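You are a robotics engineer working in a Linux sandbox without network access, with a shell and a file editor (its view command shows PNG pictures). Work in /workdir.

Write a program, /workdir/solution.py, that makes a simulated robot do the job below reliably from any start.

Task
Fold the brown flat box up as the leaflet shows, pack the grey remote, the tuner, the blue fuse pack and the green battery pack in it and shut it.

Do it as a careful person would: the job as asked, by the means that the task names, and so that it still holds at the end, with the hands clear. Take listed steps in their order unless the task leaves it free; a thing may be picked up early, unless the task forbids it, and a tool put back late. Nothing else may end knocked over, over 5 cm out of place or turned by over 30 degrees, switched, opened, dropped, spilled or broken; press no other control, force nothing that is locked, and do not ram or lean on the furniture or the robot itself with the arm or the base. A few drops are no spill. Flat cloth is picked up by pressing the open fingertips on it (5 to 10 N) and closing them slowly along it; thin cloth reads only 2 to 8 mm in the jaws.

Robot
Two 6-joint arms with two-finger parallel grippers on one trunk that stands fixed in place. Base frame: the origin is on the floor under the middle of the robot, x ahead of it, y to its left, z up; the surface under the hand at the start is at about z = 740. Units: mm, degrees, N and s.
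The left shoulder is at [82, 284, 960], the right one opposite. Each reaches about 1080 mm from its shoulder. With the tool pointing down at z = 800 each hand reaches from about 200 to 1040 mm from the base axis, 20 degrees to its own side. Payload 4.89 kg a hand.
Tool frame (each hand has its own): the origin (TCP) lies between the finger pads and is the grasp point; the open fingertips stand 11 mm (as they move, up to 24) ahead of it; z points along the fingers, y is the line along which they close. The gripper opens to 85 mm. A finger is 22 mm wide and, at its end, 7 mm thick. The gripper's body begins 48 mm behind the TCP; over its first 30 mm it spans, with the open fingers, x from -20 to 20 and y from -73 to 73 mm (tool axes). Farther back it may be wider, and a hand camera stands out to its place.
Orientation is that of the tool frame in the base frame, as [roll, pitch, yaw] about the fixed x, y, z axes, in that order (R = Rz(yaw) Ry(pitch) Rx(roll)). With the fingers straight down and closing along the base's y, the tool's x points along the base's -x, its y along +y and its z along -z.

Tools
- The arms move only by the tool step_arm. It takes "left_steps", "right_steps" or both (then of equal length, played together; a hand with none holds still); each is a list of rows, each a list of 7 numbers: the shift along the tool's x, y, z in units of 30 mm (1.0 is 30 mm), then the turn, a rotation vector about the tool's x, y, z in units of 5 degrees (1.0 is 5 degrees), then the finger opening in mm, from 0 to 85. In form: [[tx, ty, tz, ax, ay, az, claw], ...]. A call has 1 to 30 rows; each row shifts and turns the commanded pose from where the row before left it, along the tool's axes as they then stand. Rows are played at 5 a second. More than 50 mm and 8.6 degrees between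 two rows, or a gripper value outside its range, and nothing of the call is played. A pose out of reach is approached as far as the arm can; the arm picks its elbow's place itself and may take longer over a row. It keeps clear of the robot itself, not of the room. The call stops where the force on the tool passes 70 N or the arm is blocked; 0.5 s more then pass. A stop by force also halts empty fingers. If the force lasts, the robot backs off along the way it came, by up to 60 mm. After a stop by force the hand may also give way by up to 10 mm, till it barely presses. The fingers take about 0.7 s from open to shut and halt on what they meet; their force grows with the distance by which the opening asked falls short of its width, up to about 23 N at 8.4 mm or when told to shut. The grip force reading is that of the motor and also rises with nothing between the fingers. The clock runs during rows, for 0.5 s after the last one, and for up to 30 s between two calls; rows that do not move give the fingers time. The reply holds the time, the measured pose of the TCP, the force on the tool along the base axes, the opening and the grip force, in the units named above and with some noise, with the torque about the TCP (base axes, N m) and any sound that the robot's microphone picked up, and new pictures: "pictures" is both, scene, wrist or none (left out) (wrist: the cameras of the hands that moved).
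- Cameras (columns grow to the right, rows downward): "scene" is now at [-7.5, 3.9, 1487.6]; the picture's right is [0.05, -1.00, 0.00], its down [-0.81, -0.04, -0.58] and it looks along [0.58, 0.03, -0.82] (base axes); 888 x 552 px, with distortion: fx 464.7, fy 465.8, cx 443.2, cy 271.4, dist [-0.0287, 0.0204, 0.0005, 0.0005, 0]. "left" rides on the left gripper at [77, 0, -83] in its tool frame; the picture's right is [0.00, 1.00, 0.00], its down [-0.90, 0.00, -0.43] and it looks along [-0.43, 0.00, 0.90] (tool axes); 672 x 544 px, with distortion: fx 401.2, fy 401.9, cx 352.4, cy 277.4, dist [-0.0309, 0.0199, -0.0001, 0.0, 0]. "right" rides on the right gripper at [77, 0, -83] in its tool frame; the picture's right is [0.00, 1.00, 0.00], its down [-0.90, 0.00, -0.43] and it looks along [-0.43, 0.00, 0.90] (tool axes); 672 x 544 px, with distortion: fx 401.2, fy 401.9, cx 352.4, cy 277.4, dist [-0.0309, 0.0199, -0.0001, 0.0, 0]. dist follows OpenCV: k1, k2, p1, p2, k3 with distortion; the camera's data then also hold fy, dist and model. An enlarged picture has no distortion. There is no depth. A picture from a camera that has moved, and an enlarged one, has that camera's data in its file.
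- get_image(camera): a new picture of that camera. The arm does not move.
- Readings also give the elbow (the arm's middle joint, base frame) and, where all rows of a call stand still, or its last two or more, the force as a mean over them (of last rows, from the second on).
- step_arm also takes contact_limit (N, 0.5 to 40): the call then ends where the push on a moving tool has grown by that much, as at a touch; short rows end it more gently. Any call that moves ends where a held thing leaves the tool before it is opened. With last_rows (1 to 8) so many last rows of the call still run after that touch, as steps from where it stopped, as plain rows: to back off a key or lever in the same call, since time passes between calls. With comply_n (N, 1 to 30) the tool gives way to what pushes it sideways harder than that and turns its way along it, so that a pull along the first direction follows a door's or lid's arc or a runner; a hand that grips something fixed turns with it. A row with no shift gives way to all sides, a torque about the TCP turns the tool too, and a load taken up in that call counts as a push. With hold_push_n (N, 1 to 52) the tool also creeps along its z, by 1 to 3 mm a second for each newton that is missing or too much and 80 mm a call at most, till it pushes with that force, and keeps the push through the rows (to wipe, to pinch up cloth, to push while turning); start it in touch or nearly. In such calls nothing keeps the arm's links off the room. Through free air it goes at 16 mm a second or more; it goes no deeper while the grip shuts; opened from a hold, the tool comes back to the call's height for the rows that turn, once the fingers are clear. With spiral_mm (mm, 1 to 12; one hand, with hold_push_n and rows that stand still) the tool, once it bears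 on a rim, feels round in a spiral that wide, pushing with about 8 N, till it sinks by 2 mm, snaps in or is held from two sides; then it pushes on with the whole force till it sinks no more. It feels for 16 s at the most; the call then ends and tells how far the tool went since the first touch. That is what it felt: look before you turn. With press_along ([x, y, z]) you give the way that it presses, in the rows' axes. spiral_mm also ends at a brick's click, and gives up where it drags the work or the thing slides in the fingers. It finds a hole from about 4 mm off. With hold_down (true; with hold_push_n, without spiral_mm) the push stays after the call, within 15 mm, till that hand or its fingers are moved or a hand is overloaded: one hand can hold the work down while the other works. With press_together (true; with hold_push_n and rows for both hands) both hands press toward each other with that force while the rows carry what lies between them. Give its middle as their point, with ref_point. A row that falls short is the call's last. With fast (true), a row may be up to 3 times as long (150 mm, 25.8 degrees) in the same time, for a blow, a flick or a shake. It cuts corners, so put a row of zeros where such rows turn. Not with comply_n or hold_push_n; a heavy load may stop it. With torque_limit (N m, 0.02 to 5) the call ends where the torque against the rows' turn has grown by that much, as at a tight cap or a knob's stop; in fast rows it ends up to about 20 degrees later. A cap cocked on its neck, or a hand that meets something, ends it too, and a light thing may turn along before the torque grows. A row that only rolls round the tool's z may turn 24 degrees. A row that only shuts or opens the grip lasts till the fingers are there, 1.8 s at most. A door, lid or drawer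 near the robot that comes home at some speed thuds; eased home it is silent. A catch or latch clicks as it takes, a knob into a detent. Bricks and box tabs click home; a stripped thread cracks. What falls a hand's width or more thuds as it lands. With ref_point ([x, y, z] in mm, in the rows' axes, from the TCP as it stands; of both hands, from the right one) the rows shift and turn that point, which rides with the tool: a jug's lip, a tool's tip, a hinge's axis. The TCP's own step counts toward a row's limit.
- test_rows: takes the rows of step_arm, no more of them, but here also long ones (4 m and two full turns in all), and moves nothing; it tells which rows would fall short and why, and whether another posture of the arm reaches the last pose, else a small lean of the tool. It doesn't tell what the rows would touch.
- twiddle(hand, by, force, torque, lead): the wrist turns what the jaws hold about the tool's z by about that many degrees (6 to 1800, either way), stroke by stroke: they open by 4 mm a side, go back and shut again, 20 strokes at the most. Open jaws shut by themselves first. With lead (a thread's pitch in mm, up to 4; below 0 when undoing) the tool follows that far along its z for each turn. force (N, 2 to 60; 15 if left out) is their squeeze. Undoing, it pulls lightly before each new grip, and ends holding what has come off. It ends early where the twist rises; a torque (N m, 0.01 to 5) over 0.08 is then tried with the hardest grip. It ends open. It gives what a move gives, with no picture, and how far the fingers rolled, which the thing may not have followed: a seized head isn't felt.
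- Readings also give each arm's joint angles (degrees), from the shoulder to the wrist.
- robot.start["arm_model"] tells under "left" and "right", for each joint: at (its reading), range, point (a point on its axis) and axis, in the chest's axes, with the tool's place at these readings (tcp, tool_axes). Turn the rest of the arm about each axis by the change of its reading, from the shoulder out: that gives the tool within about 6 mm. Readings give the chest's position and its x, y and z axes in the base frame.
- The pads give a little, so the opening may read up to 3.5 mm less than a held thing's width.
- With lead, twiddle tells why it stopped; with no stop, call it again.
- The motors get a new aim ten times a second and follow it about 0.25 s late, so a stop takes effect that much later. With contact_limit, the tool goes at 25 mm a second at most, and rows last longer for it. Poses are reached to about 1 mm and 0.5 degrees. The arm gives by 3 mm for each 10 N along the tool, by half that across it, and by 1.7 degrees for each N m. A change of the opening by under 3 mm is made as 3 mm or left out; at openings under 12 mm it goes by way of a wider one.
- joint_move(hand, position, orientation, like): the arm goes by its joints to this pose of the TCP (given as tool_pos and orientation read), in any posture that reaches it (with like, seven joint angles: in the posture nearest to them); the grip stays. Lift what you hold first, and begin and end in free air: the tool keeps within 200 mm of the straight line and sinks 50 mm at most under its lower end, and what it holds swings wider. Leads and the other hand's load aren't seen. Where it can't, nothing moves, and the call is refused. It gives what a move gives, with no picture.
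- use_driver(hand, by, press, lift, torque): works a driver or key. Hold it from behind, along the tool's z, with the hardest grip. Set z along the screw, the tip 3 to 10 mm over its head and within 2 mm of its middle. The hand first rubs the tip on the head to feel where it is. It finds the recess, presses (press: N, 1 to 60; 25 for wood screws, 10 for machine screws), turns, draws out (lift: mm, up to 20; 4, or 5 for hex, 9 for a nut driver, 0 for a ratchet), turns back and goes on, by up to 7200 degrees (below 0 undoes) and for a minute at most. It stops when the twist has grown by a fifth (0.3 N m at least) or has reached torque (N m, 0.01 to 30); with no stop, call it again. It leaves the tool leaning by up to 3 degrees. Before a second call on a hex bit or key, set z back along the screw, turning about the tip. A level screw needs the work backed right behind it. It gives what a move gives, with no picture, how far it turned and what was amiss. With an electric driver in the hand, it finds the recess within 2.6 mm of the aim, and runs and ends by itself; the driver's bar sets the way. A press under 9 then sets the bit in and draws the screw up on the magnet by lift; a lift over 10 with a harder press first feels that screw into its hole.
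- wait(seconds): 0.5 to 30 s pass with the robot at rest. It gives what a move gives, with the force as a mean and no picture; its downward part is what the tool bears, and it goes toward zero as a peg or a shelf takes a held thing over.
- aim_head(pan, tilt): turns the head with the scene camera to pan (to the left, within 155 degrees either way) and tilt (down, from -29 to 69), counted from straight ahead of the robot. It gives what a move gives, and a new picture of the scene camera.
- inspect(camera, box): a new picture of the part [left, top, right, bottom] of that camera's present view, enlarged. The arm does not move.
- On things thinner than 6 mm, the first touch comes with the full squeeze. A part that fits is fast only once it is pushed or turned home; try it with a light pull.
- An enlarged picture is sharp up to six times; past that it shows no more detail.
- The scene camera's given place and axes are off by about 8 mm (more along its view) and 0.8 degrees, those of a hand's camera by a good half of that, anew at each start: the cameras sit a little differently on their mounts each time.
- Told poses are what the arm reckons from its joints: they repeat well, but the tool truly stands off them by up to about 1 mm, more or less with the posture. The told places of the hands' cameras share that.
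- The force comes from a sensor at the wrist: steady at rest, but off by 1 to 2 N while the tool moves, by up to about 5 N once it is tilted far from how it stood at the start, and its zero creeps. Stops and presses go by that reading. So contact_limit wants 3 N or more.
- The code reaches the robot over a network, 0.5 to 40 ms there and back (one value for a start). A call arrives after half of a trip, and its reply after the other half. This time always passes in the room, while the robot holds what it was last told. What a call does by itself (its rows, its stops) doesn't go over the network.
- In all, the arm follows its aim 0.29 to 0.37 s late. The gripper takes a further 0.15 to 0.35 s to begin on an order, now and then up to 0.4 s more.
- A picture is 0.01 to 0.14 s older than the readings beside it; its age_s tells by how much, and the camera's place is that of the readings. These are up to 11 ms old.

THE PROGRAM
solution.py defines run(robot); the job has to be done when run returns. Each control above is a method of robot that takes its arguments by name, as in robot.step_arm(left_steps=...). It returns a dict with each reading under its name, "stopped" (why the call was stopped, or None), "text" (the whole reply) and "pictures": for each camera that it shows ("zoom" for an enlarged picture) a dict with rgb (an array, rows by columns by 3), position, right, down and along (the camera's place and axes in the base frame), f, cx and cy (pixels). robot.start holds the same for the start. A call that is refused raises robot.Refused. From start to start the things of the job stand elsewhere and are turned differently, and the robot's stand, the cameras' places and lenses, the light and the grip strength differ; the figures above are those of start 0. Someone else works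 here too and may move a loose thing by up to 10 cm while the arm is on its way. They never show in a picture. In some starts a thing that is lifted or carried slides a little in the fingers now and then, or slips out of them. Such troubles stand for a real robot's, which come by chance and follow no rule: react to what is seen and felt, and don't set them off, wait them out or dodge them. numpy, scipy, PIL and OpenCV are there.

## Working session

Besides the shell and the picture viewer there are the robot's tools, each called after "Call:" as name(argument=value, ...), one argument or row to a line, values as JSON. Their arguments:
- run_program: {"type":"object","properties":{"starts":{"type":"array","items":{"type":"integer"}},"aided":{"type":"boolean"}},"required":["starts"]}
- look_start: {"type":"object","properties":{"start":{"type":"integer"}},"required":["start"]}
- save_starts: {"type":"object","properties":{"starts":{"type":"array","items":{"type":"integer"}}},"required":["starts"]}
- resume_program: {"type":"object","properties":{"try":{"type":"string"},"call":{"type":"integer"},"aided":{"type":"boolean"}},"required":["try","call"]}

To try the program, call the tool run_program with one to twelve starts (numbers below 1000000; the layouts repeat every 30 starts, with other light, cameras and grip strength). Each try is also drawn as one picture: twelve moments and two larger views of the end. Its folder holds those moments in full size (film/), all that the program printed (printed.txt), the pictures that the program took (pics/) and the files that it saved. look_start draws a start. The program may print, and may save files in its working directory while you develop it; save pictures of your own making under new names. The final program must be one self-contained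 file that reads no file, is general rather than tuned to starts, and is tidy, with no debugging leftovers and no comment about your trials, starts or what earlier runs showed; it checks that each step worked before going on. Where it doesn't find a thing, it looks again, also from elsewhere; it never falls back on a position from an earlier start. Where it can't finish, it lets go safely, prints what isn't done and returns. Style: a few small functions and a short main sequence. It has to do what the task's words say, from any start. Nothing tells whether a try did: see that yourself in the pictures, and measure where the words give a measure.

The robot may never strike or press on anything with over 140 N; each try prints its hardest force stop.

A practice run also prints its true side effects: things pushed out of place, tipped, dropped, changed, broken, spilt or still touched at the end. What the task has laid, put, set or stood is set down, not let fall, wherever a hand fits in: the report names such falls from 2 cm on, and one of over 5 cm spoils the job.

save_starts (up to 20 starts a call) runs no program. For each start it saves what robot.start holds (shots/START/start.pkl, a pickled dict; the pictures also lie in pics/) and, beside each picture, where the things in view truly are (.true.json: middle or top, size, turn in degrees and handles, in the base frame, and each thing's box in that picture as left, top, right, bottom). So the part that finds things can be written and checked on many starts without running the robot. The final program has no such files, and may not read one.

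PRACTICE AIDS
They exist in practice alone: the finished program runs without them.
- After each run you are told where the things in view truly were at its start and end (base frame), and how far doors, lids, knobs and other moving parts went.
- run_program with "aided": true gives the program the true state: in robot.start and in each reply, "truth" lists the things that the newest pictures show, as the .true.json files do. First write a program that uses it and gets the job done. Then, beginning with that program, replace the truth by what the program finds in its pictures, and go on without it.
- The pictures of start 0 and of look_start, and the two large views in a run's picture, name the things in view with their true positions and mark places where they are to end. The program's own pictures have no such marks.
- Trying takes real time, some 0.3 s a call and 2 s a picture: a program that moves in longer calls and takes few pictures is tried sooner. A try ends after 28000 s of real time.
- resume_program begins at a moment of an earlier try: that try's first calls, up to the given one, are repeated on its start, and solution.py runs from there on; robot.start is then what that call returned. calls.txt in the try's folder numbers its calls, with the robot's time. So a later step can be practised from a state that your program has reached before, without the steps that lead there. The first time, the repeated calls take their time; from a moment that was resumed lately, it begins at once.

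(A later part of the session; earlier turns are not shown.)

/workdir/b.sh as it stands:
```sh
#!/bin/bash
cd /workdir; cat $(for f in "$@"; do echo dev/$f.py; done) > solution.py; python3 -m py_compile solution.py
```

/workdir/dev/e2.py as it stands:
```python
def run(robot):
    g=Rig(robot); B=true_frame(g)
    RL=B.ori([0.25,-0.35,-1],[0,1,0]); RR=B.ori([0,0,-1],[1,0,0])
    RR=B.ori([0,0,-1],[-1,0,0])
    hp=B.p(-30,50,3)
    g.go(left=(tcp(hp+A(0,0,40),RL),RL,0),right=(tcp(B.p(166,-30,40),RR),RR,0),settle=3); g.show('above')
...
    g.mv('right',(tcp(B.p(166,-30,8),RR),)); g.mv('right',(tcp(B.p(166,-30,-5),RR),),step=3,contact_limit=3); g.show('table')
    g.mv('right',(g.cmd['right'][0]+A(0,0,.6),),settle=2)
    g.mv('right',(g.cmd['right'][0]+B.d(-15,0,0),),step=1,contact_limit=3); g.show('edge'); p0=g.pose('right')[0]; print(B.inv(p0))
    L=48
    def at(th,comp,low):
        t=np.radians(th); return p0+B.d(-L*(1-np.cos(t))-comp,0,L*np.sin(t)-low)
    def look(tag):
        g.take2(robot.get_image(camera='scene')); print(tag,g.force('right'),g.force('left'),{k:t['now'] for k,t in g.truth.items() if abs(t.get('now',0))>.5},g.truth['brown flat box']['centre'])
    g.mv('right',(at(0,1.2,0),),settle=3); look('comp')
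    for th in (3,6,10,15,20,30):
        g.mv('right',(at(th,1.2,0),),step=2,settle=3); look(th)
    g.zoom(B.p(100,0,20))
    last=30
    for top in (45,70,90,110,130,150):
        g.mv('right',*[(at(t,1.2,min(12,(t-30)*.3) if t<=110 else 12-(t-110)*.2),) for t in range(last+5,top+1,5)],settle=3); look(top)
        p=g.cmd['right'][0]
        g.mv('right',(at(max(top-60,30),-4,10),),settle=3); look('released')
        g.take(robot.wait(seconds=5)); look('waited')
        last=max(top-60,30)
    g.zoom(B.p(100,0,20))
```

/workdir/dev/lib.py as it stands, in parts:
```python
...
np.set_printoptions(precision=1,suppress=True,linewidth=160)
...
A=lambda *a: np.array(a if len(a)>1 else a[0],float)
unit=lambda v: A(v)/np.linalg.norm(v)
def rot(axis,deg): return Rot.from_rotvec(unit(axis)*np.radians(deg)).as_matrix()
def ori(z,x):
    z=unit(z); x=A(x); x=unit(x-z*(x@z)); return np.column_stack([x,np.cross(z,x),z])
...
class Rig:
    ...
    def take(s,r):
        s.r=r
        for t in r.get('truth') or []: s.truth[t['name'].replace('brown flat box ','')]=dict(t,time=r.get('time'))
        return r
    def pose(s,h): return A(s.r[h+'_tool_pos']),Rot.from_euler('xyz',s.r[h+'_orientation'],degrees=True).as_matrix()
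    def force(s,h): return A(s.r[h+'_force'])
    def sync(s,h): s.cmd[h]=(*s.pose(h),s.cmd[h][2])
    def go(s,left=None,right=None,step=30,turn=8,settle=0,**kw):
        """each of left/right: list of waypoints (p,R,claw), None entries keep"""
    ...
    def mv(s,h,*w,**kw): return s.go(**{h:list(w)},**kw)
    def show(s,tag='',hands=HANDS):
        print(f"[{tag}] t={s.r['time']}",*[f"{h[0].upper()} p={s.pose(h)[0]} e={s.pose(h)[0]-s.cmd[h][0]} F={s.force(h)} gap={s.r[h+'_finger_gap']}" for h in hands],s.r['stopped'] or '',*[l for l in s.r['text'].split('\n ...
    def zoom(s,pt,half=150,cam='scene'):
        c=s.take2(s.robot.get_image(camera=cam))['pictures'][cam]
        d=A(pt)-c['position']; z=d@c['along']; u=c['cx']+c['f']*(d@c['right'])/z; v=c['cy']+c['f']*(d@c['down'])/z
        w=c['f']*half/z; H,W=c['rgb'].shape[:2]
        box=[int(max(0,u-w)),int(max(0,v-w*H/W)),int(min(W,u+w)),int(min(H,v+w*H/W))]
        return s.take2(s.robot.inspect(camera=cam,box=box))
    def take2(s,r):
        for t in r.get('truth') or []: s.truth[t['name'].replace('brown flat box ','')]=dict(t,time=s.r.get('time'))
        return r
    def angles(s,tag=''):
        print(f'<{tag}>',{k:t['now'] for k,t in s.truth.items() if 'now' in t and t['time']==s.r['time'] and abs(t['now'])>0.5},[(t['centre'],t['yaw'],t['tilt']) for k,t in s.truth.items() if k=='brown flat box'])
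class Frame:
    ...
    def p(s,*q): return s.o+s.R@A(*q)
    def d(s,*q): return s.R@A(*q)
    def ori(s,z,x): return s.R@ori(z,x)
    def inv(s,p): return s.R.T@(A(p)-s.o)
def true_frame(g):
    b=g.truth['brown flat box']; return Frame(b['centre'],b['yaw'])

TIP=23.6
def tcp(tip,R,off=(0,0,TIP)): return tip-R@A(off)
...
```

```bash
cd /workdir; cat $(ls -d runs/*/ | tail -1)printed.txt | cut -c1-200
```

```text
[above] t=4.5 L p=[459.   25.2 804.6] e=[-0.6  0.2 -0.1] F=[ 0.4  0.6 -0.3] gap=0.0 R p=[666.7 -48.2 803.6] e=[0.  0.1 0. ] F=[-0.5 -0.2  0.8] gap=0.0 
[hold] t=8.2 L p=[459.   25.  768.1] e=[0.  0.  7.2] F=[-2.4  1.4 18. ] gap=0.0 R p=[666.4 -48.2 803.8] e=[-0.3  0.1  0.2] F=[ 0.  -0.4  0.6] gap=0.0 
[table] t=11.0 L p=[459.1  24.8 768.6] e=[ 0.1 -0.2  7.7] F=[0.4 0.1 2.7] gap=0.0 R p=[666.3 -48.2 763.8] e=[0. 0. 0.] F=[0.3 0.1 1.4] gap=0.0 stopped in row 5 (right hand): the force on the tool chan
[edge] t=14.7 L p=[458.1  25.2 768.9] e=[-0.9  0.2  8. ] F=[-0.2  0.6  1.6] gap=0.0 R p=[659.8 -49.  764.6] e=[0. 0. 0.] F=[0.3 0.4 0.6] gap=0.0 stopped in row 10 (right hand): the force on the tool c
[159.1 -30.2  24.6]
[comp] t=16.2 R p=[659.  -49.1 764.5] e=[ 0.4 -0.  -0.1] F=[ 1.7 -0.6  0. ] gap=0.0 
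<> {} [([497.0, -30.0, 741.0], 4.0, 0)]
[3] t=17.9 R p=[659.  -49.1 766.3] e=[ 0.5 -0.  -0.8] F=[ 0.   0.2 -0.4] gap=0.0 
<> {} [([497.0, -30.0, 741.0], 4.0, 0)]
[6] t=19.5 R p=[658.9 -49.1 769. ] e=[ 0.6  0.  -0.6] F=[ 0.  -0.3  0.4] gap=0.0 
<> {} [([497.0, -30.0, 741.0], 4.0, 0)]
[10] t=21.2 R p=[658.1 -49.2 772.8] e=[ 0.2 -0.1 -0.1] F=[ 0.   0.2 -0.2] gap=0.0 
<> {} [([497.0, -30.0, 741.0], 4.0, 0)]
[15] t=23.1 R p=[656.9 -49.1 776.6] e=[-0.1  0.1 -0.4] F=[0.5 0.3 0. ] gap=0.0 
<> {} [([497.0, -30.0, 741.0], 4.0, 0)]
[20] t=25.0 R p=[655.6 -49.3 780.6] e=[-0.1 -0.  -0.4] F=[ 0.2  0.1 -0.3] gap=0.0 
<> {} [([497.0, -30.0, 741.0], 4.0, 0)]
[30] t=27.3 R p=[652.6 -49.1 788.2] e=[ 0.4  0.4 -0.4] F=[0.5 0.  0.4] gap=0.0 
<> {} [([497.0, -30.0, 741.0], 4.0, 0)]
[45] t=29.2 R p=[645.  -49.5 793.3] e=[ 0.4  0.6 -0.7] F=[0.6 0.7 0.3] gap=0.0 
<> {} [([497.0, -30.0, 741.0], 4.0, 0)]
[released] t=30.7 R p=[657.9 -49.  778. ] e=[ 0.5  0.2 -0.6] F=[0.2 0.3 0.2] gap=0.0 
<> {} [([497.0, -30.0, 741.0], 4.0, 0)]
[waited] t=36.2 R p=[657.8 -49.  778.1] e=[ 0.4  0.2 -0.5] F=[0.2 0.1 0.2] gap=0.0 
<> {} [([497.0, -30.0, 741.0], 4.0, 0)]
[70] t=39.1 R p=[627.7 -50.3 796.9] e=[ 0.6  1.  -0.8] F=[ 0.1  0.1 -0.1] gap=0.0 
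<> {} [([497.0, -30.0, 741.0], 4.0, 0)]
[released] t=40.8 R p=[657.9 -48.9 778.4] e=[ 0.5  0.3 -0.2] F=[-0.3  0.2  0.3] gap=0.0 
<> {} [([497.0, -30.0, 741.0], 4.0, 0)]
[waited] t=46.3 R p=[657.8 -48.9 778.4] e=[ 0.4  0.3 -0.2] F=[0.1 0.4 0.1] gap=0.0 
<> {} [([497.0, -30.0, 741.0], 4.0, 0)]
[90] t=50.0 R p=[611.3 -52.1 800.6] e=[0.6 0.3 0. ] F=[ 0.3 -0.6  0.5] gap=0.0 
<> {} [([497.0, -30.0, 741.0], 4.0, 0)]
[released] t=51.7 R p=[658.2 -48.7 778.1] e=[ 0.8  0.5 -0.5] F=[0.3 0.7 0.6] gap=0.0 
<> {} [([497.0, -30.0, 741.0], 4.0, 0)]
[waited] t=57.2 R p=[658.2 -48.7 778.1] e=[ 0.8  0.5 -0.5] F=[0.  0.5 0. ] gap=0.0 
<> {} [([497.0, -30.0, 741.0], 4.0, 0)]
[110] t=61.7 R p=[595.  -52.4 797.5] e=[ 0.7  1.2 -0.2] F=[0.4 0.2 0.4] gap=0.0 
<> {} [([497.0, -30.0, 741.0], 4.0, 0)]
[released] t=63.4 R p=[647.1 -48.9 790.9] e=[ 0.4  1.  -0.5] F=[0.3 0.6 0.7] gap=0.0 
<> {} [([497.0, -30.0, 741.0], 4.0, 0)]
[waited] t=68.9 R p=[647.1 -48.9 790.9] e=[ 0.4  1.  -0.5] F=[0.4 0.5 0.4] gap=0.0 
<> {} [([497.0, -30.0, 741.0], 4.0, 0)]
[130] t=73.4 R p=[580.8 -54.  793.2] e=[ 0.9  0.6 -0.2] F=[1.  1.4 0.6] gap=0.0 
<> {} [([497.0, -30.0, 741.0], 4.0, 0)]
[released] t=75.1 R p=[632.4 -50.1 799.6] e=[ 0.1  0.8 -0.1] F=[0.2 0.7 0.2] gap=0.0 
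<> {} [([497.0, -30.0, 741.0], 4.0, 0)]
[waited] t=80.6 R p=[632.4 -50.1 799.6] e=[ 0.1  0.8 -0.1] F=[0.7 0.6 0.2] gap=0.0 
<> {} [([497.0, -30.0, 741.0], 4.0, 0)]
[150] t=85.1 R p=[569.7 -53.9 784.3] e=[ 0.4  1.4 -0.3] F=[0.4 0.4 0.4] gap=0.0 
<> {} [([497.0, -30.0, 741.0], 4.0, 0)]
[released] t=86.8 R p=[616.2 -51.4 802.8] e=[0.3 0.7 0.2] F=[-0.4  0.7  0. ] gap=0.0 
<> {} [([497.0, -30.0, 741.0], 4.0, 0)]
[waited] t=92.3 R p=[616.1 -51.4 802.9] e=[0.2 0.7 0.3] F=[0.2 0.4 0. ] gap=0.0 
<> {} [([497.0, -30.0, 741.0], 4.0, 0)]
```

```bash
cd /workdir; python3 - <<'E'
s=open('dev/lib.py').read()
s=s.replace("A=lambda","""_log=open('log.txt','w'); _print=print
def print(*a): _print(*a,file=_log,flush=True)
A=lambda""",1)
s+='''
TIP=23.6
def tcp(tip,R,off=(0,0,TIP)): return tip-R@A(off)
def hold(g,h,tip,R,N=20,claw=0):
    g.mv(h,(tcp(tip+A(0,0,6),R),R,claw))
    ax=R.T@A(0,0,-1)
    r=g.take(g.robot.step_arm(**{h+'_steps':[[0]*6+[claw]]*8},hold_push_n=N,hold_down=True,press_along=[float(v) for v in ax])); g.sync(h); return r
'''
open('dev/lib.py','w').write(s)
s=open('dev/e2.py').read()
s=s[s.index('def run'):]
a=s.index("    g.mv('left',(tcp(hold+A(0,0,10)"); b=s.index("    g.mv('right',(tcp(B.p(166,-30,8)")
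s=s[:a]+"    hold(g,'left',hp,RL); g.show('hold')\n"+s[b:]
s=s.replace('hold=B.p','hp=B.p').replace('tcp(hold+','tcp(hp+')
s=s.replace("g.show(tag,['right']); g.angles()","print(tag,g.force('right'),g.force('left'),{k:t['now'] for k,t in g.truth.items() if abs(t.get('now',0))>.5},g.truth['brown flat box']['centre'])")
open('dev/e2.py','w').write(s)
E
cat > l.sh <<'E'
#!/bin/bash
cd /workdir; d=$(ls -d runs/*/ | tail -1); echo $d; cut -c1-${1:-220} $d/log.txt
E
chmod +x l.sh; ./b.sh lib e2
```

```text
(no output)
```

Call:
run_program(
  starts=[0],
  aided=true,
)

```text
start 0: the program ran to its end; ended at 92 s after 61 calls; force stops 0; side effects: flat box is still touched; picture: runs/006_start0/film.png
truly, at the start (base frame, mm): brown flat box middle [499.0, -30.0, 741.0], turned 4.0 degrees; grey remote middle [445.0, -311.0, 749.0], turned -52.0 degrees; brown flat box inside top [499.0, -28.0, 743.0], turned 4.0 degrees; tuner middle [598.0, -258.0, 748.0], turned -133.0 degrees; blue fuse pack middle [585.0, 486.0, 751.0], turned -156.0 degrees; green battery pack middle [593.0, 410.0, 749.0], turned -44.0 degrees; brown flat box wall top middle [509.0, -168.0, 741.0], turned to -0.0 degrees (shut 90.0, open 0.0); brown flat box inner wall middle [511.0, -194.0, 741.0], turned to -0.0 degrees (shut 90.0, open 0.0); brown flat box front wall middle [507.0, -140.0, 741.0], turned to -0.0 degrees (shut 90.0, open 0.0); brown flat box right front ear middle [632.0, -133.0, 741.0], turned to -0.0 degrees (shut 90.0, open 0.0); brown flat box left front ear middle [382.0, -151.0, 741.0], turned to -0.0 degrees (shut 90.0, open 0.0); brown flat box right side middle [624.0, -20.0, 741.0], turned to 0.0 degrees (shut 90.0, open 0.0); brown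 flat box right lid wing middle [598.0, 198.0, 741.0], turned to 0.0 degrees (shut 90.0, open 0.0); brown flat box lid flap middle [475.0, 287.0, 741.0], turned to 0.0 degrees (shut 90.0, open 0.0); brown flat box left side middle [373.0, -39.0, 741.0], turned to 0.0 degrees (shut 90.0, open 0.0); brown flat box back wall middle [491.0, 81.0, 741.0], turned to -0.0 degrees (shut 90.0, open 0.0)
truly, at the end (base frame, mm): brown flat box middle [499.0, -30.0, 741.0], turned 4.0 degrees; grey remote middle [445.0, -311.0, 749.0], turned -52.0 degrees; brown flat box inside top [499.0, -29.0, 743.0], turned 4.0 degrees; tuner middle [598.0, -258.0, 748.0], turned -133.0 degrees; blue fuse pack middle [585.0, 486.0, 751.0], turned -156.0 degrees; green battery pack middle [593.0, 410.0, 749.0], turned -44.0 degrees; brown flat box right side middle [625.0, -22.0, 742.0], turned to 0.7 degrees (shut 90.0, open 0.0); brown flat box back wall middle [492.0, 80.0, 741.0], turned to 0.0 degrees (shut 90.0, open 0.0); brown flat box right front ear middle [632.0, -134.0, 742.0], turned to 0.0 degrees (shut 90.0, open 0.0); brown flat box left back ear middle [367.0, 71.0, 742.0], turned to 0.0 degrees (shut 90.0, open 0.0); brown flat box left side middle [374.0, -39.0, 742.0], turned to 0.0 degrees (shut 90.0, open 0.0); brown flat box right back ear middle [617.0, 88.0, 742.0], turned to 0.0 degrees (shut 90.0, open 0.0); brown flat box front wall middle [507.0, -141.0, 742.0], turned to -0.0 degrees (shut 90.0, open 0.0); brown flat box lid middle [484.0, 185.0, 742.0], turned to -0.0 degrees (shut 90.0, open 0.0); brown flat box wall top middle [509.0, -168.0, 742.0], turned to -0.0 degrees (shut 90.0, open 0.0); brown flat box left lid wing middle [369.0, 180.0, 741.0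], turned to 0.0 degrees (shut 90.0, open 0.0)
truly, parts that move: brown flat box wall top turns from 90 (shut) to 0 (open) degrees: -0 at the start, -0 to -0 on the way, -0 at the end; brown flat box inner wall turns from 90 (shut) to 0 (open) degrees: -0 at the start, -0 to -0 on the way, -0 at the end; brown flat box front wall turns from 90 (shut) to 0 (open) degrees: -0 at the start, -0 to -0 on the way, -0 at the end; brown flat box right front ear turns from 90 (shut) to 0 (open) degrees: -0 at the start, -0 to -0 on the way, 0 at the end; brown flat box left front ear turns from 90 (shut) to 0 (open) degrees: -0 at the start, -0 to -0 on the way, -0 at the end; brown flat box right side turns from 90 (shut) to 0 (open) degrees: 0 at the start, 0 to 5.4 on the way, 0.7 at the end; brown flat box right lid wing turns from 90 (shut) to 0 (open) degrees: 0 at the start, 0 to 0 on the way, 0 at the end; brown flat box lid flap turns from 90 (shut) to 0 (open) degrees: 0 at the start, 0 to 0 on the way, 0 at the end
```

```bash
cd /workdir; ./l.sh
```

```text
runs/006_start0/
[above] t=4.5 L p=[459.5  25.3 804.6] e=[-0.1  0.3 -0.1] F=[0.3 0.7 0.2] gap=0.0 R p=[666.7 -47.8 804. ] e=[0.  0.5 0.4] F=[-0.1 -0.1  1.2] gap=0.0 
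[hold] t=7.8 L p=[459.5  25.  767.8] e=[0. 0. 0.] F=[-2.9  1.6 19.7] gap=0.0 R p=[666.5 -47.8 804.3] e=[-0.2  0.5  0.7] F=[-0.3  0.2  0.7] gap=0.0 
[table] t=10.5 L p=[459.6  25.  767.8] e=[0.1 0.  0. ] F=[-2.8  1.3 19.6] gap=0.0 R p=[666.6 -47.8 763.5] e=[0. 0. 0.] F=[0.2 0.  1.3] gap=0.0 stopped in row 5 (right hand): the force on the tool changed by as much as wa
[edge] t=13.9 L p=[459.7  24.9 767.8] e=[ 0.2 -0.1  0. ] F=[-2.2  1.3 19.6] gap=0.0 R p=[660.7 -47.9 764.9] e=[0. 0. 0.] F=[ 1.6 -0.2  0.9] gap=0.0 stopped in row 8 (right hand): the force on the tool changed by as much 
[160.1 -29.1  24.9]
comp [4.1 0.5 0.9] [-2.6  1.3 20. ] {} [499.0, -30.0, 741.0]
3 [ 4.   0.6 -1.1] [-2.6  1.2 19.9] {'right side': 2.6} [499.0, -30.0, 741.0]
6 [ 4.1  0.  -1.6] [-2.6  0.9 20. ] {'right side': 5.4} [499.0, -30.0, 741.0]
10 [ 0.2  0.7 -0.1] [-2.2  1.3 19.8] {'right side': 0.7} [499.0, -30.0, 741.0]
15 [ 0.6  0.8 -0.5] [-2.3  0.7 19.7] {'right side': 0.7} [499.0, -30.0, 741.0]
20 [ 0.   0.1 -0.2] [-2.1  0.6 19.3] {'right side': 0.7} [499.0, -30.0, 741.0]
30 [ 0.8  0.5 -0.5] [-1.7  0.7 19.5] {'right side': 0.7} [499.0, -30.0, 741.0]
45 [1.1 0.3 0.2] [-2.   0.7 19.5] {'right side': 0.7} [499.0, -30.0, 741.0]
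released [ 0.  -0.3  0.5] [-1.9  0.7 19.9] {'right side': 0.7} [499.0, -30.0, 741.0]
waited [ 0.1 -0.3  0.6] [-1.6  0.7 19.7] {'right side': 0.7} [499.0, -30.0, 741.0]
70 [ 0.5 -0.1  0. ] [-1.6  0.8 19.6] {'right side': 0.7} [499.0, -30.0, 741.0]
released [0.5 0.  0.9] [-1.5  0.7 19.6] {'right side': 0.7} [499.0, -30.0, 741.0]
waited [ 0.  -0.2  0.6] [-1.3  0.3 19.3] {'right side': 0.7} [499.0, -30.0, 741.0]
90 [0.5 0.2 0.6] [-1.2  0.7 19.4] {'right side': 0.7} [499.0, -30.0, 741.0]
released [0.3 0.2 0.4] [-1.2  0.4 19.5] {'right side': 0.7} [499.0, -30.0, 741.0]
waited [0.  0.3 0.6] [-1.   0.3 19.2] {'right side': 0.7} [499.0, -30.0, 741.0]
110 [1.5 0.3 0.3] [-1.1  0.1 19.4] {'right side': 0.7} [499.0, -30.0, 741.0]
released [-0.5  0.2  0. ] [-1.4  0.5 19.5] {'right side': 0.7} [499.0, -30.0, 741.0]
waited [-0.2  0.   0.1] [-1.2  0.5 19.2] {'right side': 0.7} [499.0, -30.0, 741.0]
130 [0.3 0.1 0.2] [-1.   0.4 19.1] {'right side': 0.7} [499.0, -30.0, 741.0]
released [-0.3  0.1  0.3] [-1.1  0.2 19.3] {'right side': 0.7} [499.0, -30.0, 741.0]
waited [ 0.1 -0.2  0. ] [-1.   0.3 19.5] {'right side': 0.7} [499.0, -30.0, 741.0]
150 [0.7 0.2 0.9] [-0.6  0.3 19.4] {'right side': 0.7} [499.0, -30.0, 741.0]
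released [-0.4  0.5  0.2] [-1.1  0.3 19.3] {'right side': 0.7} [499.0, -30.0, 741.0]
waited [-0.1  0.3  0.6] [-1.2  0.4 19.5] {'right side': 0.7} [499.0, -30.0, 741.0]
```

```bash
cd /workdir; python3 - <<'E'
s=open('dev/e2.py').read()
s=s.replace("hold(g,'left',hp,RL)","hold(g,'left',hp,RL,35)").replace("+A(0,0,.6)","+A(0,0,.1)").replace(",1.2,",",3.0,")
s=s.replace("""    for top in (45,70,90,110,130,150):
        g.mv('right',*[(at(t,3.0,min(12,(t-30)*.3) if t<=110 else 12-(t-110)*.2),)""","""    for top in (60,90,110,130,150):
        g.mv('right',*[(at(t,3.0 if top==60 else 0,min(8,(t-30)*.2) if t<=110 else 8-(t-110)*.15),)""")
s=s.replace("at(max(top-60,30),-4,10)","at(top-50,-2,12)").replace("last=max(top-60,30)","last=top-50")
open('dev/e2.py','w').write(s)
E
./b.sh lib e2
```

```text
(no output)
```

Call:
run_program(
  starts=[0],
  aided=true,
)

```text
start 0: the program ran to its end; ended at 82 s after 55 calls; force stops 1, the hardest at 70 N; side effects: flat box is still touched; picture: runs/007_start0/film.png
truly, at the start (base frame, mm): brown flat box middle [499.0, -30.0, 741.0], turned 4.0 degrees; grey remote middle [445.0, -311.0, 749.0], turned -52.0 degrees; brown flat box inside top [499.0, -28.0, 743.0], turned 4.0 degrees; tuner middle [598.0, -258.0, 748.0], turned -133.0 degrees; blue fuse pack middle [585.0, 486.0, 751.0], turned -156.0 degrees; green battery pack middle [593.0, 410.0, 749.0], turned -44.0 degrees; brown flat box wall top middle [509.0, -168.0, 741.0], turned to -0.0 degrees (shut 90.0, open 0.0); brown flat box inner wall middle [511.0, -194.0, 741.0], turned to -0.0 degrees (shut 90.0, open 0.0); brown flat box front wall middle [507.0, -140.0, 741.0], turned to -0.0 degrees (shut 90.0, open 0.0);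 brown flat box right front ear middle [632.0, -133.0, 741.0], turned to -0.0 degrees (shut 90.0, open 0.0); brown flat box left front ear middle [382.0, -151.0, 741.0], turned to -0.0 degrees (shut 90.0, open 0.0); brown flat box right side middle [624.0, -20.0, 741.0], turned to 0.0 degrees (shut 90.0, open 0.0); brown flat box right lid wing middle [598.0, 198.0, 741.0], turned to 0.0 degrees (shut 90.0, open 0.0); brown flat box lid flap middle [475.0, 287.0, 741.0], turned to 0.0 degrees (shut 90.0, open 0.0); brown flat box left side middle [373.0, -39.0, 741.0], turned to 0.0 degrees (shut 90.0, open 0.0); brown flat box back wall middle [491.0, 81.0, 741.0], turned to -0.0 degrees (shut 90.0, open 0.0)
truly, at the end (base frame, mm): brown flat box middle [500.0, -31.0, 741.0], turned 4.0 degrees; grey remote middle [445.0, -311.0, 749.0], turned -52.0 degrees; brown flat box inside top [500.0, -29.0, 743.0], turned 4.0 degrees; tuner middle [598.0, -258.0, 748.0], turned -133.0 degrees; blue fuse pack middle [585.0, 486.0, 751.0], turned -156.0 degrees; green battery pack middle [593.0, 410.0, 749.0], turned -44.0 degrees; brown flat box right side middle [625.0, -22.0, 742.0], turned to 0.6 degrees (shut 90.0, open 0.0); brown flat box back wall middle [492.0, 80.0, 741.0], turned to 0.0 degrees (shut 90.0, open 0.0); brown flat box right front ear middle [632.0, -134.0, 742.0], turned to 0.4 degrees (shut 90.0, open 0.0); brown flat box left back ear middle [367.0, 71.0, 742.0], turned to 0.0 degrees (shut 90.0, open 0.0); brown flat box left side middle [374.0, -39.0, 742.0], turned to 0.0 degrees (shut 90.0, open 0.0); brown flat box front wall middle [507.0, -141.0, 742.0], turned to -0.0 degrees (shut 90.0, open 0.0); brown flat box right back ear middle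 [618.0, 88.0, 742.0], turned to 0.6 degrees (shut 90.0, open 0.0); brown flat box wall top middle [509.0, -168.0, 741.0], turned to -0.0 degrees (shut 90.0, open 0.0); brown flat box lid middle [485.0, 185.0, 741.0], turned to -0.0 degrees (shut 90.0, open 0.0); brown flat box inner wall middle [511.0, -195.0, 741.0], turned to 0.0 degrees (shut 90.0, open 0.0)
truly, parts that move: brown flat box wall top turns from 90 (shut) to 0 (open) degrees: -0 at the start, -0 to -0 on the way, -0 at the end; brown flat box inner wall turns from 90 (shut) to 0 (open) degrees: -0 at the start, -0 to -0 on the way, 0 at the end; brown flat box front wall turns from 90 (shut) to 0 (open) degrees: -0 at the start, -0 to -0 on the way, -0 at the end; brown flat box right front ear turns from 90 (shut) to 0 (open) degrees: -0 at the start, -0 to 0.4 on the way, 0.4 at the end; brown flat box left front ear turns from 90 (shut) to 0 (open) degrees: -0 at the start, -0 to -0 on the way, -0 at the end; brown flat box right side turns from 90 (shut) to 0 (open) degrees: 0 at the start, 0 to 8.6 on the way, 0.6 at the end; brown flat box right lid wing turns from 90 (shut) to 0 (open) degrees: 0 at the start, 0 to 0 on the way, 0 at the end; brown flat box lid flap turns from 90 (shut) to 0 (open) degrees: 0 at the start, 0 to 0 on the way, 0 at the end
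```

```bash
cd /workdir; ./l.sh
```

```text
runs/007_start0/
[above] t=4.5 L p=[459.5  25.3 804.6] e=[-0.1  0.3 -0.1] F=[0.3 0.7 0.2] gap=0.0 R p=[666.7 -47.8 804. ] e=[0.  0.5 0.4] F=[-0.1 -0.1  1.2] gap=0.0 
[hold] t=7.8 L p=[459.4  25.  767.6] e=[0. 0. 0.] F=[-5.5  2.7 34.1] gap=0.0 R p=[665.7 -47.7 803.6] e=[-1.   0.6  0. ] F=[-0.1  0.5  0.7] gap=0.0 
[table] t=10.5 L p=[459.6  25.  767.6] e=[0.2 0.  0. ] F=[-5.5  2.5 33.9] gap=0.0 R p=[665.4 -47.9 763.8] e=[0. 0. 0.] F=[0.1 0.  0.9] gap=0.0 stopped in row 5 (right hand): the force on the tool changed by as much as wa
[edge] t=14.0 L p=[459.7  24.9 767.6] e=[ 0.3 -0.1  0. ] F=[-4.7  2.5 33.8] gap=0.0 R p=[661.1 -48.4 763.9] e=[0. 0. 0.] F=[ 2.4 -0.1  1.1] gap=0.0 stopped in row 8 (right hand): the force on the tool changed by as much 
[160.4 -29.7  23.9]
comp [9.8 0.7 0.3] [-5.1  2.1 34.2] {} [499.0, -30.0, 741.0]
3 [ 7.3  0.7 -0.6] [-5.2  1.7 34.2] {'right side': 3.2} [499.0, -30.0, 741.0]
6 [ 7.3  1.  -0.7] [-5.6  1.8 34.2] {'right side': 5.6} [499.0, -30.0, 741.0]
10 [ 7.3 -0.6 -2.2] [-5.3  1.8 34.3] {'right side': 8.6} [499.0, -30.0, 741.0]
15 [ 0.8 -0.3  0.4] [-5.   1.5 33.9] {} [499.0, -30.0, 741.0]
20 [ 0.5  0.  -0.2] [-4.9  1.1 33.8] {} [499.0, -31.0, 741.0]
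30 [ 0.8 -0.1 -0.6] [-4.5  1.4 33.9] {} [499.0, -31.0, 741.0]
60 [ 0.4  0.7 -0.1] [-4.4  1.2 33.8] {} [499.0, -31.0, 741.0]
STOP stopped in row 5 (right hand): the force on the tool passed its limit at 70 N (the readings are from after the stop); the commanded pose is now the measured one
released [-1.9  0.5  4.8] [-1.1  0.4  2.7] {'right back ear': 0.6} [500.0, -31.0, 741.0]
waited [-1.9  0.1  4.4] [-1.   0.1  2.7] {'right back ear': 0.6} [500.0, -31.0, 741.0]
90 [0.5 0.6 0.2] [-0.6  0.1  3.2] {'right side': 0.6, 'right back ear': 0.6} [500.0, -31.0, 741.0]
released [-0.7 -0.1  0.1] [-0.6 -0.3  3.4] {'right side': 0.6, 'right back ear': 0.6} [500.0, -31.0, 741.0]
waited [-0.4 -0.2  0.2] [-0.4 -0.4  3.3] {'right side': 0.6, 'right back ear': 0.6} [500.0, -31.0, 741.0]
110 [0.4 0.6 0.3] [-0.3 -0.3  3.4] {'right side': 0.6, 'right back ear': 0.6} [500.0, -31.0, 741.0]
released [-0.5  0.2  0. ] [-0.2 -0.1  3.2] {'right side': 0.6, 'right back ear': 0.6} [500.0, -31.0, 741.0]
waited [ 0.   0.  -0.1] [-0.2  0.1  3.2] {'right side': 0.6, 'right back ear': 0.6} [500.0, -31.0, 741.0]
130 [0.6 0.  0.3] [-0.2  0.1  3.5] {'right side': 0.6, 'right back ear': 0.6} [500.0, -31.0, 741.0]
released [-0.2  0.6  0.3] [-0.4  0.   3.3] {'right side': 0.6, 'right back ear': 0.6} [500.0, -31.0, 741.0]
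waited [-0.2  0.3 -0.2] [-0.5  0.   3.3] {'right side': 0.6, 'right back ear': 0.6} [500.0, -31.0, 741.0]
150 [ 0.4 -0.2  1.2] [-0.3  0.1  3.2] {'right side': 0.6, 'right back ear': 0.6} [500.0, -31.0, 741.0]
released [0.2 0.6 0.2] [0.  0.  3.2] {'right side': 0.6, 'right back ear': 0.6} [500.0, -31.0, 741.0]
waited [-0.3  0.6 -0.1] [-0.1 -0.2  3.1] {'right side': 0.6, 'right back ear': 0.6} [500.0, -31.0, 741.0]
```

```bash
cd /workdir; cat > dev/e2.py <<'E'
def run(robot):
    g=Rig(robot); B=true_frame(g)
    RL=B.ori([0.25,-0.35,-1],[0,1,0]); RR=B.ori([0,0,-1],[-1,0,0])
    hp=B.p(-10,30,3)
    g.go(left=(tcp(hp+A(0,0,40),RL),RL,0),right=(tcp(B.p(166,-20,40),RR),RR,0),settle=3)
    hold(g,'left',hp,RL,40)
    g.mv('right',(tcp(B.p(166,-20,6),RR),)); g.mv('right',(tcp(B.p(166,-20,-5),RR),),step=3,contact_limit=3)
    g.mv('right',(g.cmd['right'][0]+B.d(-15,0,0),),step=1,contact_limit=3); g.show('edge',['right']); p0=g.pose('right')[0]; print(B.inv(p0))
    L=48
    def at(th,comp,low):
        t=np.radians(th); return p0+B.d(-(L-(L-comp)*np.cos(t)),0,max(0,(L-comp)*np.sin(t)-low))
    def look(tag):
        g.take2(robot.get_image(camera='scene')); print(tag,B.inv(g.pose('right')[0])-A(11,0,TIP),g.force('right'),g.force('left'),{k:t['now'] for k,t in g.truth.items() if abs(t.get('now',0))>.5 and t['time']==g.r['time']},g.truth['brown flat box']['centre'])
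    g.mv('right',(at(0,5,0),),settle=3); look('comp')
    g.mv('right',*[(at(th,5,0),) for th in range(3,16,3)],settle=2); look(15)
    g.mv('right',*[(at(th,5,0),) for th in range(18,31,3)],settle=2); look(30)
    g.mv('right',*[(at(th,5,0),) for th in range(35,46,5)],settle=2); look(45)
    g.mv('right',*[(at(th,3,0),) for th in range(50,61,5)],settle=2); look(60)
    def tip(th,r=38):
        t=np.radians(th); return p0+B.d(-L+r*np.cos(t)+1.5*np.sin(t),0,1.5+r*np.sin(t)-1.5*np.cos(t))
    g.mv('right',(at(60,-15,0),),settle=2); look('off')
    g.mv('right',(p0+B.d(8,0,45),),(p0+B.d(8,0,4),),settle=2); look('off')
    for top in (90,110,130,150,165):
        g.mv('right',*[(tip(t),) for t in range(20 if top==90 else top-70,top+1,5)],settle=3); look(top)
        g.mv('right',*[(tip(t),) for t in range(top,top-75,-10)],settle=3); look('released')
        g.take(robot.wait(seconds=5)); look('waited')
    g.zoom(B.p(100,0,20))
E
./b.sh lib e2
```

```text
(no output)
```

Call:
run_program(
  starts=[0],
  aided=true,
)

```text
start 0: the program ran to its end; ended at 89 s after 52 calls; force stops 0; side effects: flat box is still touched; flat box right side is still touched; picture: runs/008_start0/film.png
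truly, at the start (base frame, mm): brown flat box middle [499.0, -30.0, 741.0], turned 4.0 degrees; grey remote middle [445.0, -311.0, 749.0], turned -52.0 degrees; brown flat box inside top [499.0, -28.0, 743.0], turned 4.0 degrees; tuner middle [598.0, -258.0, 748.0], turned -133.0 degrees; blue fuse pack middle [585.0, 486.0, 751.0], turned -156.0 degrees; green battery pack middle [593.0, 410.0, 749.0], turned -44.0 degrees; brown flat box wall top middle [509.0, -168.0, 741.0], turned to -0.0 degrees (shut 90.0, open 0.0); brown flat box inner wall middle [511.0, -194.0, 741.0], turned to -0.0 degrees (shut 90.0, open 0.0); brown flat box front wall middle [507.0, -140.0, 741.0], turned to -0.0 degrees (shut 90.0, open 0.0); brown flat box right front ear middle [632.0, -133.0, 741.0], turned to -0.0 degrees (shut 90.0, open 0.0); brown flat box left front ear middle [382.0, -151.0, 741.0], turned to -0.0 degrees (shut 90.0, open 0.0); brown flat box right side middle [624.0, -20.0, 741.0], turned to 0.0 degrees (shut 90.0, open 0.0); brown flat box right lid wing middle [598.0, 198.0, 741.0], turned to 0.0 degrees (shut 90.0, open 0.0); brown flat box lid flap middle [475.0, 287.0, 741.0], turned to 0.0 degrees (shut 90.0, open 0.0); brown flat box left side middle [373.0, -39.0, 741.0], turned to 0.0 degrees (shut 90.0, open 0.0); brown flat box back wall middle [491.0, 81.0, 741.0], turned to -0.0 degrees (shut 90.0, open 0.0)
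truly, at the end (base frame, mm): brown flat box middle [500.0, -31.0, 741.0], turned 4.0 degrees; grey remote middle [445.0, -311.0, 749.0], turned -52.0 degrees; brown flat box inside top [500.0, -29.0, 743.0], turned 4.0 degrees; tuner middle [598.0, -258.0, 748.0], turned -133.0 degrees; blue fuse pack middle [585.0, 486.0, 751.0], turned -156.0 degrees; green battery pack middle [593.0, 410.0, 749.0], turned -44.0 degrees; brown flat box right side middle [600.0, -24.0, 766.0], turned to 94.0 degrees (shut 90.0, open 0.0); brown flat box back wall middle [493.0, 80.0, 741.0], turned to 0.0 degrees (shut 90.0, open 0.0); brown flat box right front ear middle [618.0, -133.0, 766.0], turned to -24.4 degrees (shut 90.0, open 0.0); brown flat box left side middle [375.0, -39.0, 742.0], turned to 0.0 degrees (shut 90.0, open 0.0); brown flat box right back ear middle [604.0, 84.0, 766.0], turned to -24.4 degrees (shut 90.0, open 0.0); brown flat box left back ear middle [368.0, 71.0, 742.0], turned to 0.0 degrees (shut 90.0, open 0.0); brown flat box front wall middle [507.0, -141.0, 741.0], turned to -0.0 degrees (shut 90.0, open 0.0); brown flat box wall top middle [509.0, -169.0, 741.0], turned to -0.0 degrees (shut 90.0, open 0.0); brown flat box lid middle [486.0, 185.0, 742.0], turned to -0.0 degrees (shut 90.0, open 0.0); brown flat box left front ear middle [382.0, -151.0, 742.0], turned to -0.0 degrees (shut 90.0, open 0.0)
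truly, parts that move: brown flat box wall top turns from 90 (shut) to 0 (open) degrees: -0 at the start, -0 to -0 on the way, -0 at the end; brown flat box inner wall turns from 90 (shut) to 0 (open) degrees: -0 at the start, -0 to -0 on the way, 0 at the end; brown flat box front wall turns from 90 (shut) to 0 (open) degrees: -0 at the start, -0 to -0 on the way, -0 at the end; brown flat box right front ear turns from 90 (shut) to 0 (open) degrees: -0 at the start, -43.1 to -0 on the way, -24.4 at the end; brown flat box left front ear turns from 90 (shut) to 0 (open) degrees: -0 at the start, -0 to -0 on the way, -0 at the end; brown flat box right side turns from 90 (shut) to 0 (open) degrees: 0 at the start, 0 to 151.2 on the way, 94 at the end; brown flat box right lid wing turns from 90 (shut) to 0 (open) degrees: 0 at the start, 0 to 0 on the way, 0 at the end; brown flat box lid flap turns from 90 (shut) to 0 (open) degrees: 0 at the start, 0 to 0 on the way, 0 at the end
```

```bash
cd /workdir; ./l.sh
```

```text
runs/008_start0/
[edge] t=12.6 R p=[660.4 -38.7 763.8] e=[0. 0. 0.] F=[2.9 0.4 0.9] gap=0.0 stopped in row 8 (right hand): the force on the tool changed by as much as was asked; the commanded pose now lies on the row's line, as far along
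[160.4 -19.9  23.8]
comp [149.1 -19.8   0.9] [14.1  1.5  0.5] [-7.1  3.6 40. ] {'right side': 0.7} [499.0, -30.0, 741.0]
15 [147.2 -20.5  11.9] [15.   1.5 -1.6] [-7.8  3.3 40.5] {'right side': 14.0} [499.0, -30.0, 741.0]
30 [142.7 -20.4  23.6] [13.1 -1.1  0.7] [-7.8  3.2 40.2] {'right side': 29.2} [499.0, -30.0, 741.0]
45 [136.  -20.6  33.5] [12.  -1.9  4.1] [-7.4  2.9 39.9] {'right side': 43.5} [499.0, -30.0, 741.0]
60 [126.7 -19.9  41.6] [8.4 0.3 4.4] [-7.3  2.6 40. ] {'right side': 56.8} [499.0, -30.0, 741.0]
off [133.6 -19.8  54.3] [-0.2  0.2 -0.5] [-7.1  2.8 40. ] {'right side': 25.4} [499.0, -30.0, 741.0]
off [157.5 -19.4   3.8] [ 0.1 -0.3  0.4] [-7.   1.  39.2] {'right side': 25.4} [499.0, -30.0, 741.0]
90 [104.8 -19.9  39. ] [ 3.8  1.1 -0.9] [-7.   0.9 39.7] {'right side': 87.4} [499.0, -31.0, 741.0]
released [138.2 -19.9  12.6] [0.3 0.  0.8] [-6.4  0.7 39.4] {'right side': 44.1} [499.0, -31.0, 741.0]
waited [138.2 -19.9  12.7] [-0.2 -0.1  0.9] [-6.1  1.  39.4] {'right side': 44.1} [499.0, -31.0, 741.0]
110 [ 91.7 -19.7  37.8] [ 4.4 -0.1  0.7] [-5.8  0.7 39.5] {'right side': 107.0} [499.0, -31.0, 741.0]
released [132.4 -19.9  24.8] [-0.1  0.3  0.5] [-5.4  0.6 39.4] {'right side': 55.0} [499.0, -31.0, 741.0]
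waited [132.4 -19.9  24.8] [0.  0.  0.5] [-5.1  0.8 38.9] {'right side': 55.0} [500.0, -31.0, 741.0]
130 [ 79.6 -19.8  32.3] [ 4.5 -0.8  1.7] [-4.8  0.7 39.4] {'right side': 127.7} [500.0, -31.0, 741.0]
released [122.9 -20.2  33.5] [0.4 0.1 0. ] [-4.7  0.6 39.2] {'right side': 66.4} [500.0, -31.0, 741.0]
waited [122.9 -20.2  33.5] [0.3 0.4 0.2] [-4.6  1.3 39.1] {'right side': 66.4} [500.0, -31.0, 741.0]
150 [ 72.2 -19.7  25.9] [ 6.7 -1.1  9.1] [-4.7  1.4 39.2] {'right front ear': -15.8, 'right side': 142.1, 'right back ear': -15.8} [500.0, -31.0, 741.0]
released [110.4 -20.   38.8] [0.2 0.  0.4] [-4.6  1.2 39.3] {'right front ear': -2.8, 'right side': 81.8, 'right back ear': -2.7} [500.0, -31.0, 741.0]
waited [110.5 -20.   38.9] [ 0.6 -0.3  0.5] [-4.1  1.1 39.1] {'right front ear': -2.8, 'right side': 81.8, 'right back ear': -2.7} [500.0, -31.0, 741.0]
165 [ 69.  -19.8  20.9] [ 6.  -1.6 16.3] [-3.8  1.3 38.7] {'right front ear': -43.1, 'right side': 151.2, 'right back ear': -43.0} [500.0, -31.0, 741.0]
released [101.1 -20.2  39.6] [ 0.6  0.2 -0.2] [-4.1  0.7 39.2] {'right front ear': -24.4, 'right side': 94.0, 'right back ear': -24.4} [500.0, -31.0, 741.0]
waited [101.1 -20.2  39.6] [ 1.1  0.4 -0.1] [-3.9  1.  38.9] {'right front ear': -24.4, 'right side': 94.0, 'right back ear': -24.4} [500.0, -31.0, 741.0]
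```

```bash
cd /workdir; cat > dev/ops.py <<'E'
UP=A(0,0,1)
class Box:
    """X away from the robot, Y toward the lid, Z up from the table"""
    def __init__(s,c,yaw,z=740):
        s.o=A(c[0],c[1],z); R=rot(UP,yaw); s.flip=R[0,0]<0
        s.R=R@np.diag([-1 if s.flip else 1,1,1]); s.F,s.L=('left','right') if s.flip else ('right','left')
    def p(s,*q): return s.o+s.R@A(*q)
    def d(s,*q): return s.R@A(*q)
    def ori(s,z,x): return ori(s.d(z),s.d(x))
    def inv(s,p): return s.R.T@(A(p)-s.o)
def true_box(g):
    g.take2(g.robot.get_image(camera='scene')); b=g.truth['brown flat box']; return Box(b['centre'],b['yaw'])
def look(g,tag='',zoom=None,half=200):
    if zoom is None: g.take2(g.robot.get_image(camera='scene'))
    else: g.zoom(zoom,half)
    b=g.truth['brown flat box']
    print(tag,g.r['time'],'FR',g.force('right'),'FL',g.force('left'),{k:t['now'] for k,t in g.truth.items() if abs(t.get('now',0))>.9 and t['time']==g.r['time']},b['centre'],b['yaw'],b['tilt'])
def reach(R,n): return 11*abs(R[:,0]@n)+7*abs(R[:,1]@n)
def sc(t): t=np.radians(t); return np.sin(t),np.cos(t)
def lift_hand(g,h,z=900):
    p=g.pose(h)[0]; g.sync(h); g.mv(h,(p+A(0,0,10),),(A(p[0],p[1],max(z,p[2]+10)),))
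def edge_lift(g,h,hinge,out,L,R,squeeze=5,top=65,gap=5):
    """hinge: point at table level"""
    w=reach(R,out); start=tcp(hinge+out*(L+w+gap),R)
    g.mv(h,(start+UP*70,R,0),(start+UP*6,)); g.mv(h,(start+UP*.3,),step=3)
    r=g.mv(h,(start+UP*.3-out*(gap+6),),step=1,contact_limit=3)
    p0=g.pose(h)[0]; print('edge',(p0-start)@out+gap,bool(r['stopped']))
    def at(t,c): s,k=sc(t); return p0+out*((L-c)*k-L)+UP*(L-c)*s
    g.mv(h,(at(0,squeeze),),settle=1); f0=g.force(h)
    g.mv(h,*[(at(t,squeeze*min(1,(110-t)/65)),) for t in [*range(3,30,3),*range(30,top+1,5)]]); print('lifted',f0,g.force(h))
    g.mv(h,(at(top,-8),),(at(top,-8)+out*(L*(1-sc(top)[1])+8),))
def sweep(g,h,hinge,out,up,R,r,angles,thick=1.5,**kw):
    """fingertip (vertical tool) pushes a panel, horizontal hinge"""
    w=reach(R,out); P=[]
    for t in angles:
        s,k=sc(t); q=hinge+out*(r*k+thick*s)+up*(r*s-thick*k); P.append((tcp(q+out*w,R),R))
    return g.mv(h,*P,**kw)
def over_fold(g,h,hinge,out,L,R,top,r=None,back=75,settle=2):
    r=r or L-10; H=hinge+UP*1.5; w=reach(R,out)
    g.mv(h,(tcp(hinge+out*(L+w+4)+UP*8,R),))
    sweep(g,h,H,out,UP,R,r,[*range(20,top,6),top],settle=settle); print('top',top,g.force(h))
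    sweep(g,h,H,out,UP,R,r,range(top-10,top-back-1,-10))
def ear_path(B,sx,sy,R,angles,r=38,z=15):
    P=[]
    for t in angles:
        s,k=sc(t); e=B.d(-sx*s,sy*k,0); n=B.d(sx*k,sy*s,0)
        P.append((tcp(B.p(sx*101.5,sy*83.2,z)+e*r+n*(1.5+reach(R,n)),R),R,0))
    return P
E
cat > dev/e3.py <<'E'
def run(robot):
    g=Rig(robot); B=true_box(g); F,L=B.F,B.L
    RL=B.ori([0.15,-0.45,-1],[0,1,0]); RF=B.ori([0,0,-1],[-1,0,0])
    g.go(**{L:(tcp(B.p(-10,30,60),RL),RL,0),F:(tcp(B.p(166,-20,80),RF),RF,0)})
    hold(g,L,B.p(-10,30,3),RL,40)
    H=B.p(101.5,-20,0); o=B.d(1,0,0)
    edge_lift(g,F,H,o,48,RF); look(g,'lift')
    over_fold(g,F,H,o,48,RF,130); look(g,'130')
    over_fold_again=lambda top,wait: (sweep(g,F,H+UP*1.5,o,UP,RF,38,[*range(60,top,6),top],settle=2),wait and g.take(robot.wait(seconds=wait)),look(g,f'at {top}'),sweep(g,F,H+UP*1.5,o,UP,RF,38,range(top-10,55,-10)),look(g,'rest'))
    over_fold_again(130,0); over_fold_again(130,15); over_fold_again(160,0)
    lift_hand(g,F,850)
    P=ear_path(B,1,-1,RF,[-45]); g.mv(F,(P[0][0]+UP*70,),P[0]); last=-45
    for top in (90,120,140,150,160):
        g.mv(F,*ear_path(B,1,-1,RF,range(last,top+1,5)),settle=2); look(g,f'ear {top}')
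        last=top-80
        g.mv(F,*ear_path(B,1,-1,RF,range(top,last-1,-10))); look(g,'rest')
    lift_hand(g,F); lift_hand(g,L)
    B=true_box(g)
    RH=B.ori([0.15,0.45,-1],[0,-1,0])
    g.go(**{L:(tcp(B.p(160,230,120),RF),RF,0),F:(tcp(B.p(-10,180,120),RH),RH,0)})
    hold(g,F,B.p(-10,180,3),RH,40)
    H=B.p(97,230,0)
    edge_lift(g,L,H,o,40.5,RF); look(g,'lift')
    over_fold(g,L,H,o,40.5,RF,130); look(g,'130')
    for top in (150,160,170,180):
        sweep(g,L,H+UP*1.5,o,UP,RF,30,[*range(60,top,6),top],settle=2); look(g,f'at {top}')
        sweep(g,L,H+UP*1.5,o,UP,RF,30,range(top-10,55,-10)); look(g,'rest')
E
./b.sh lib ops e3
```

```text
(no output)
```

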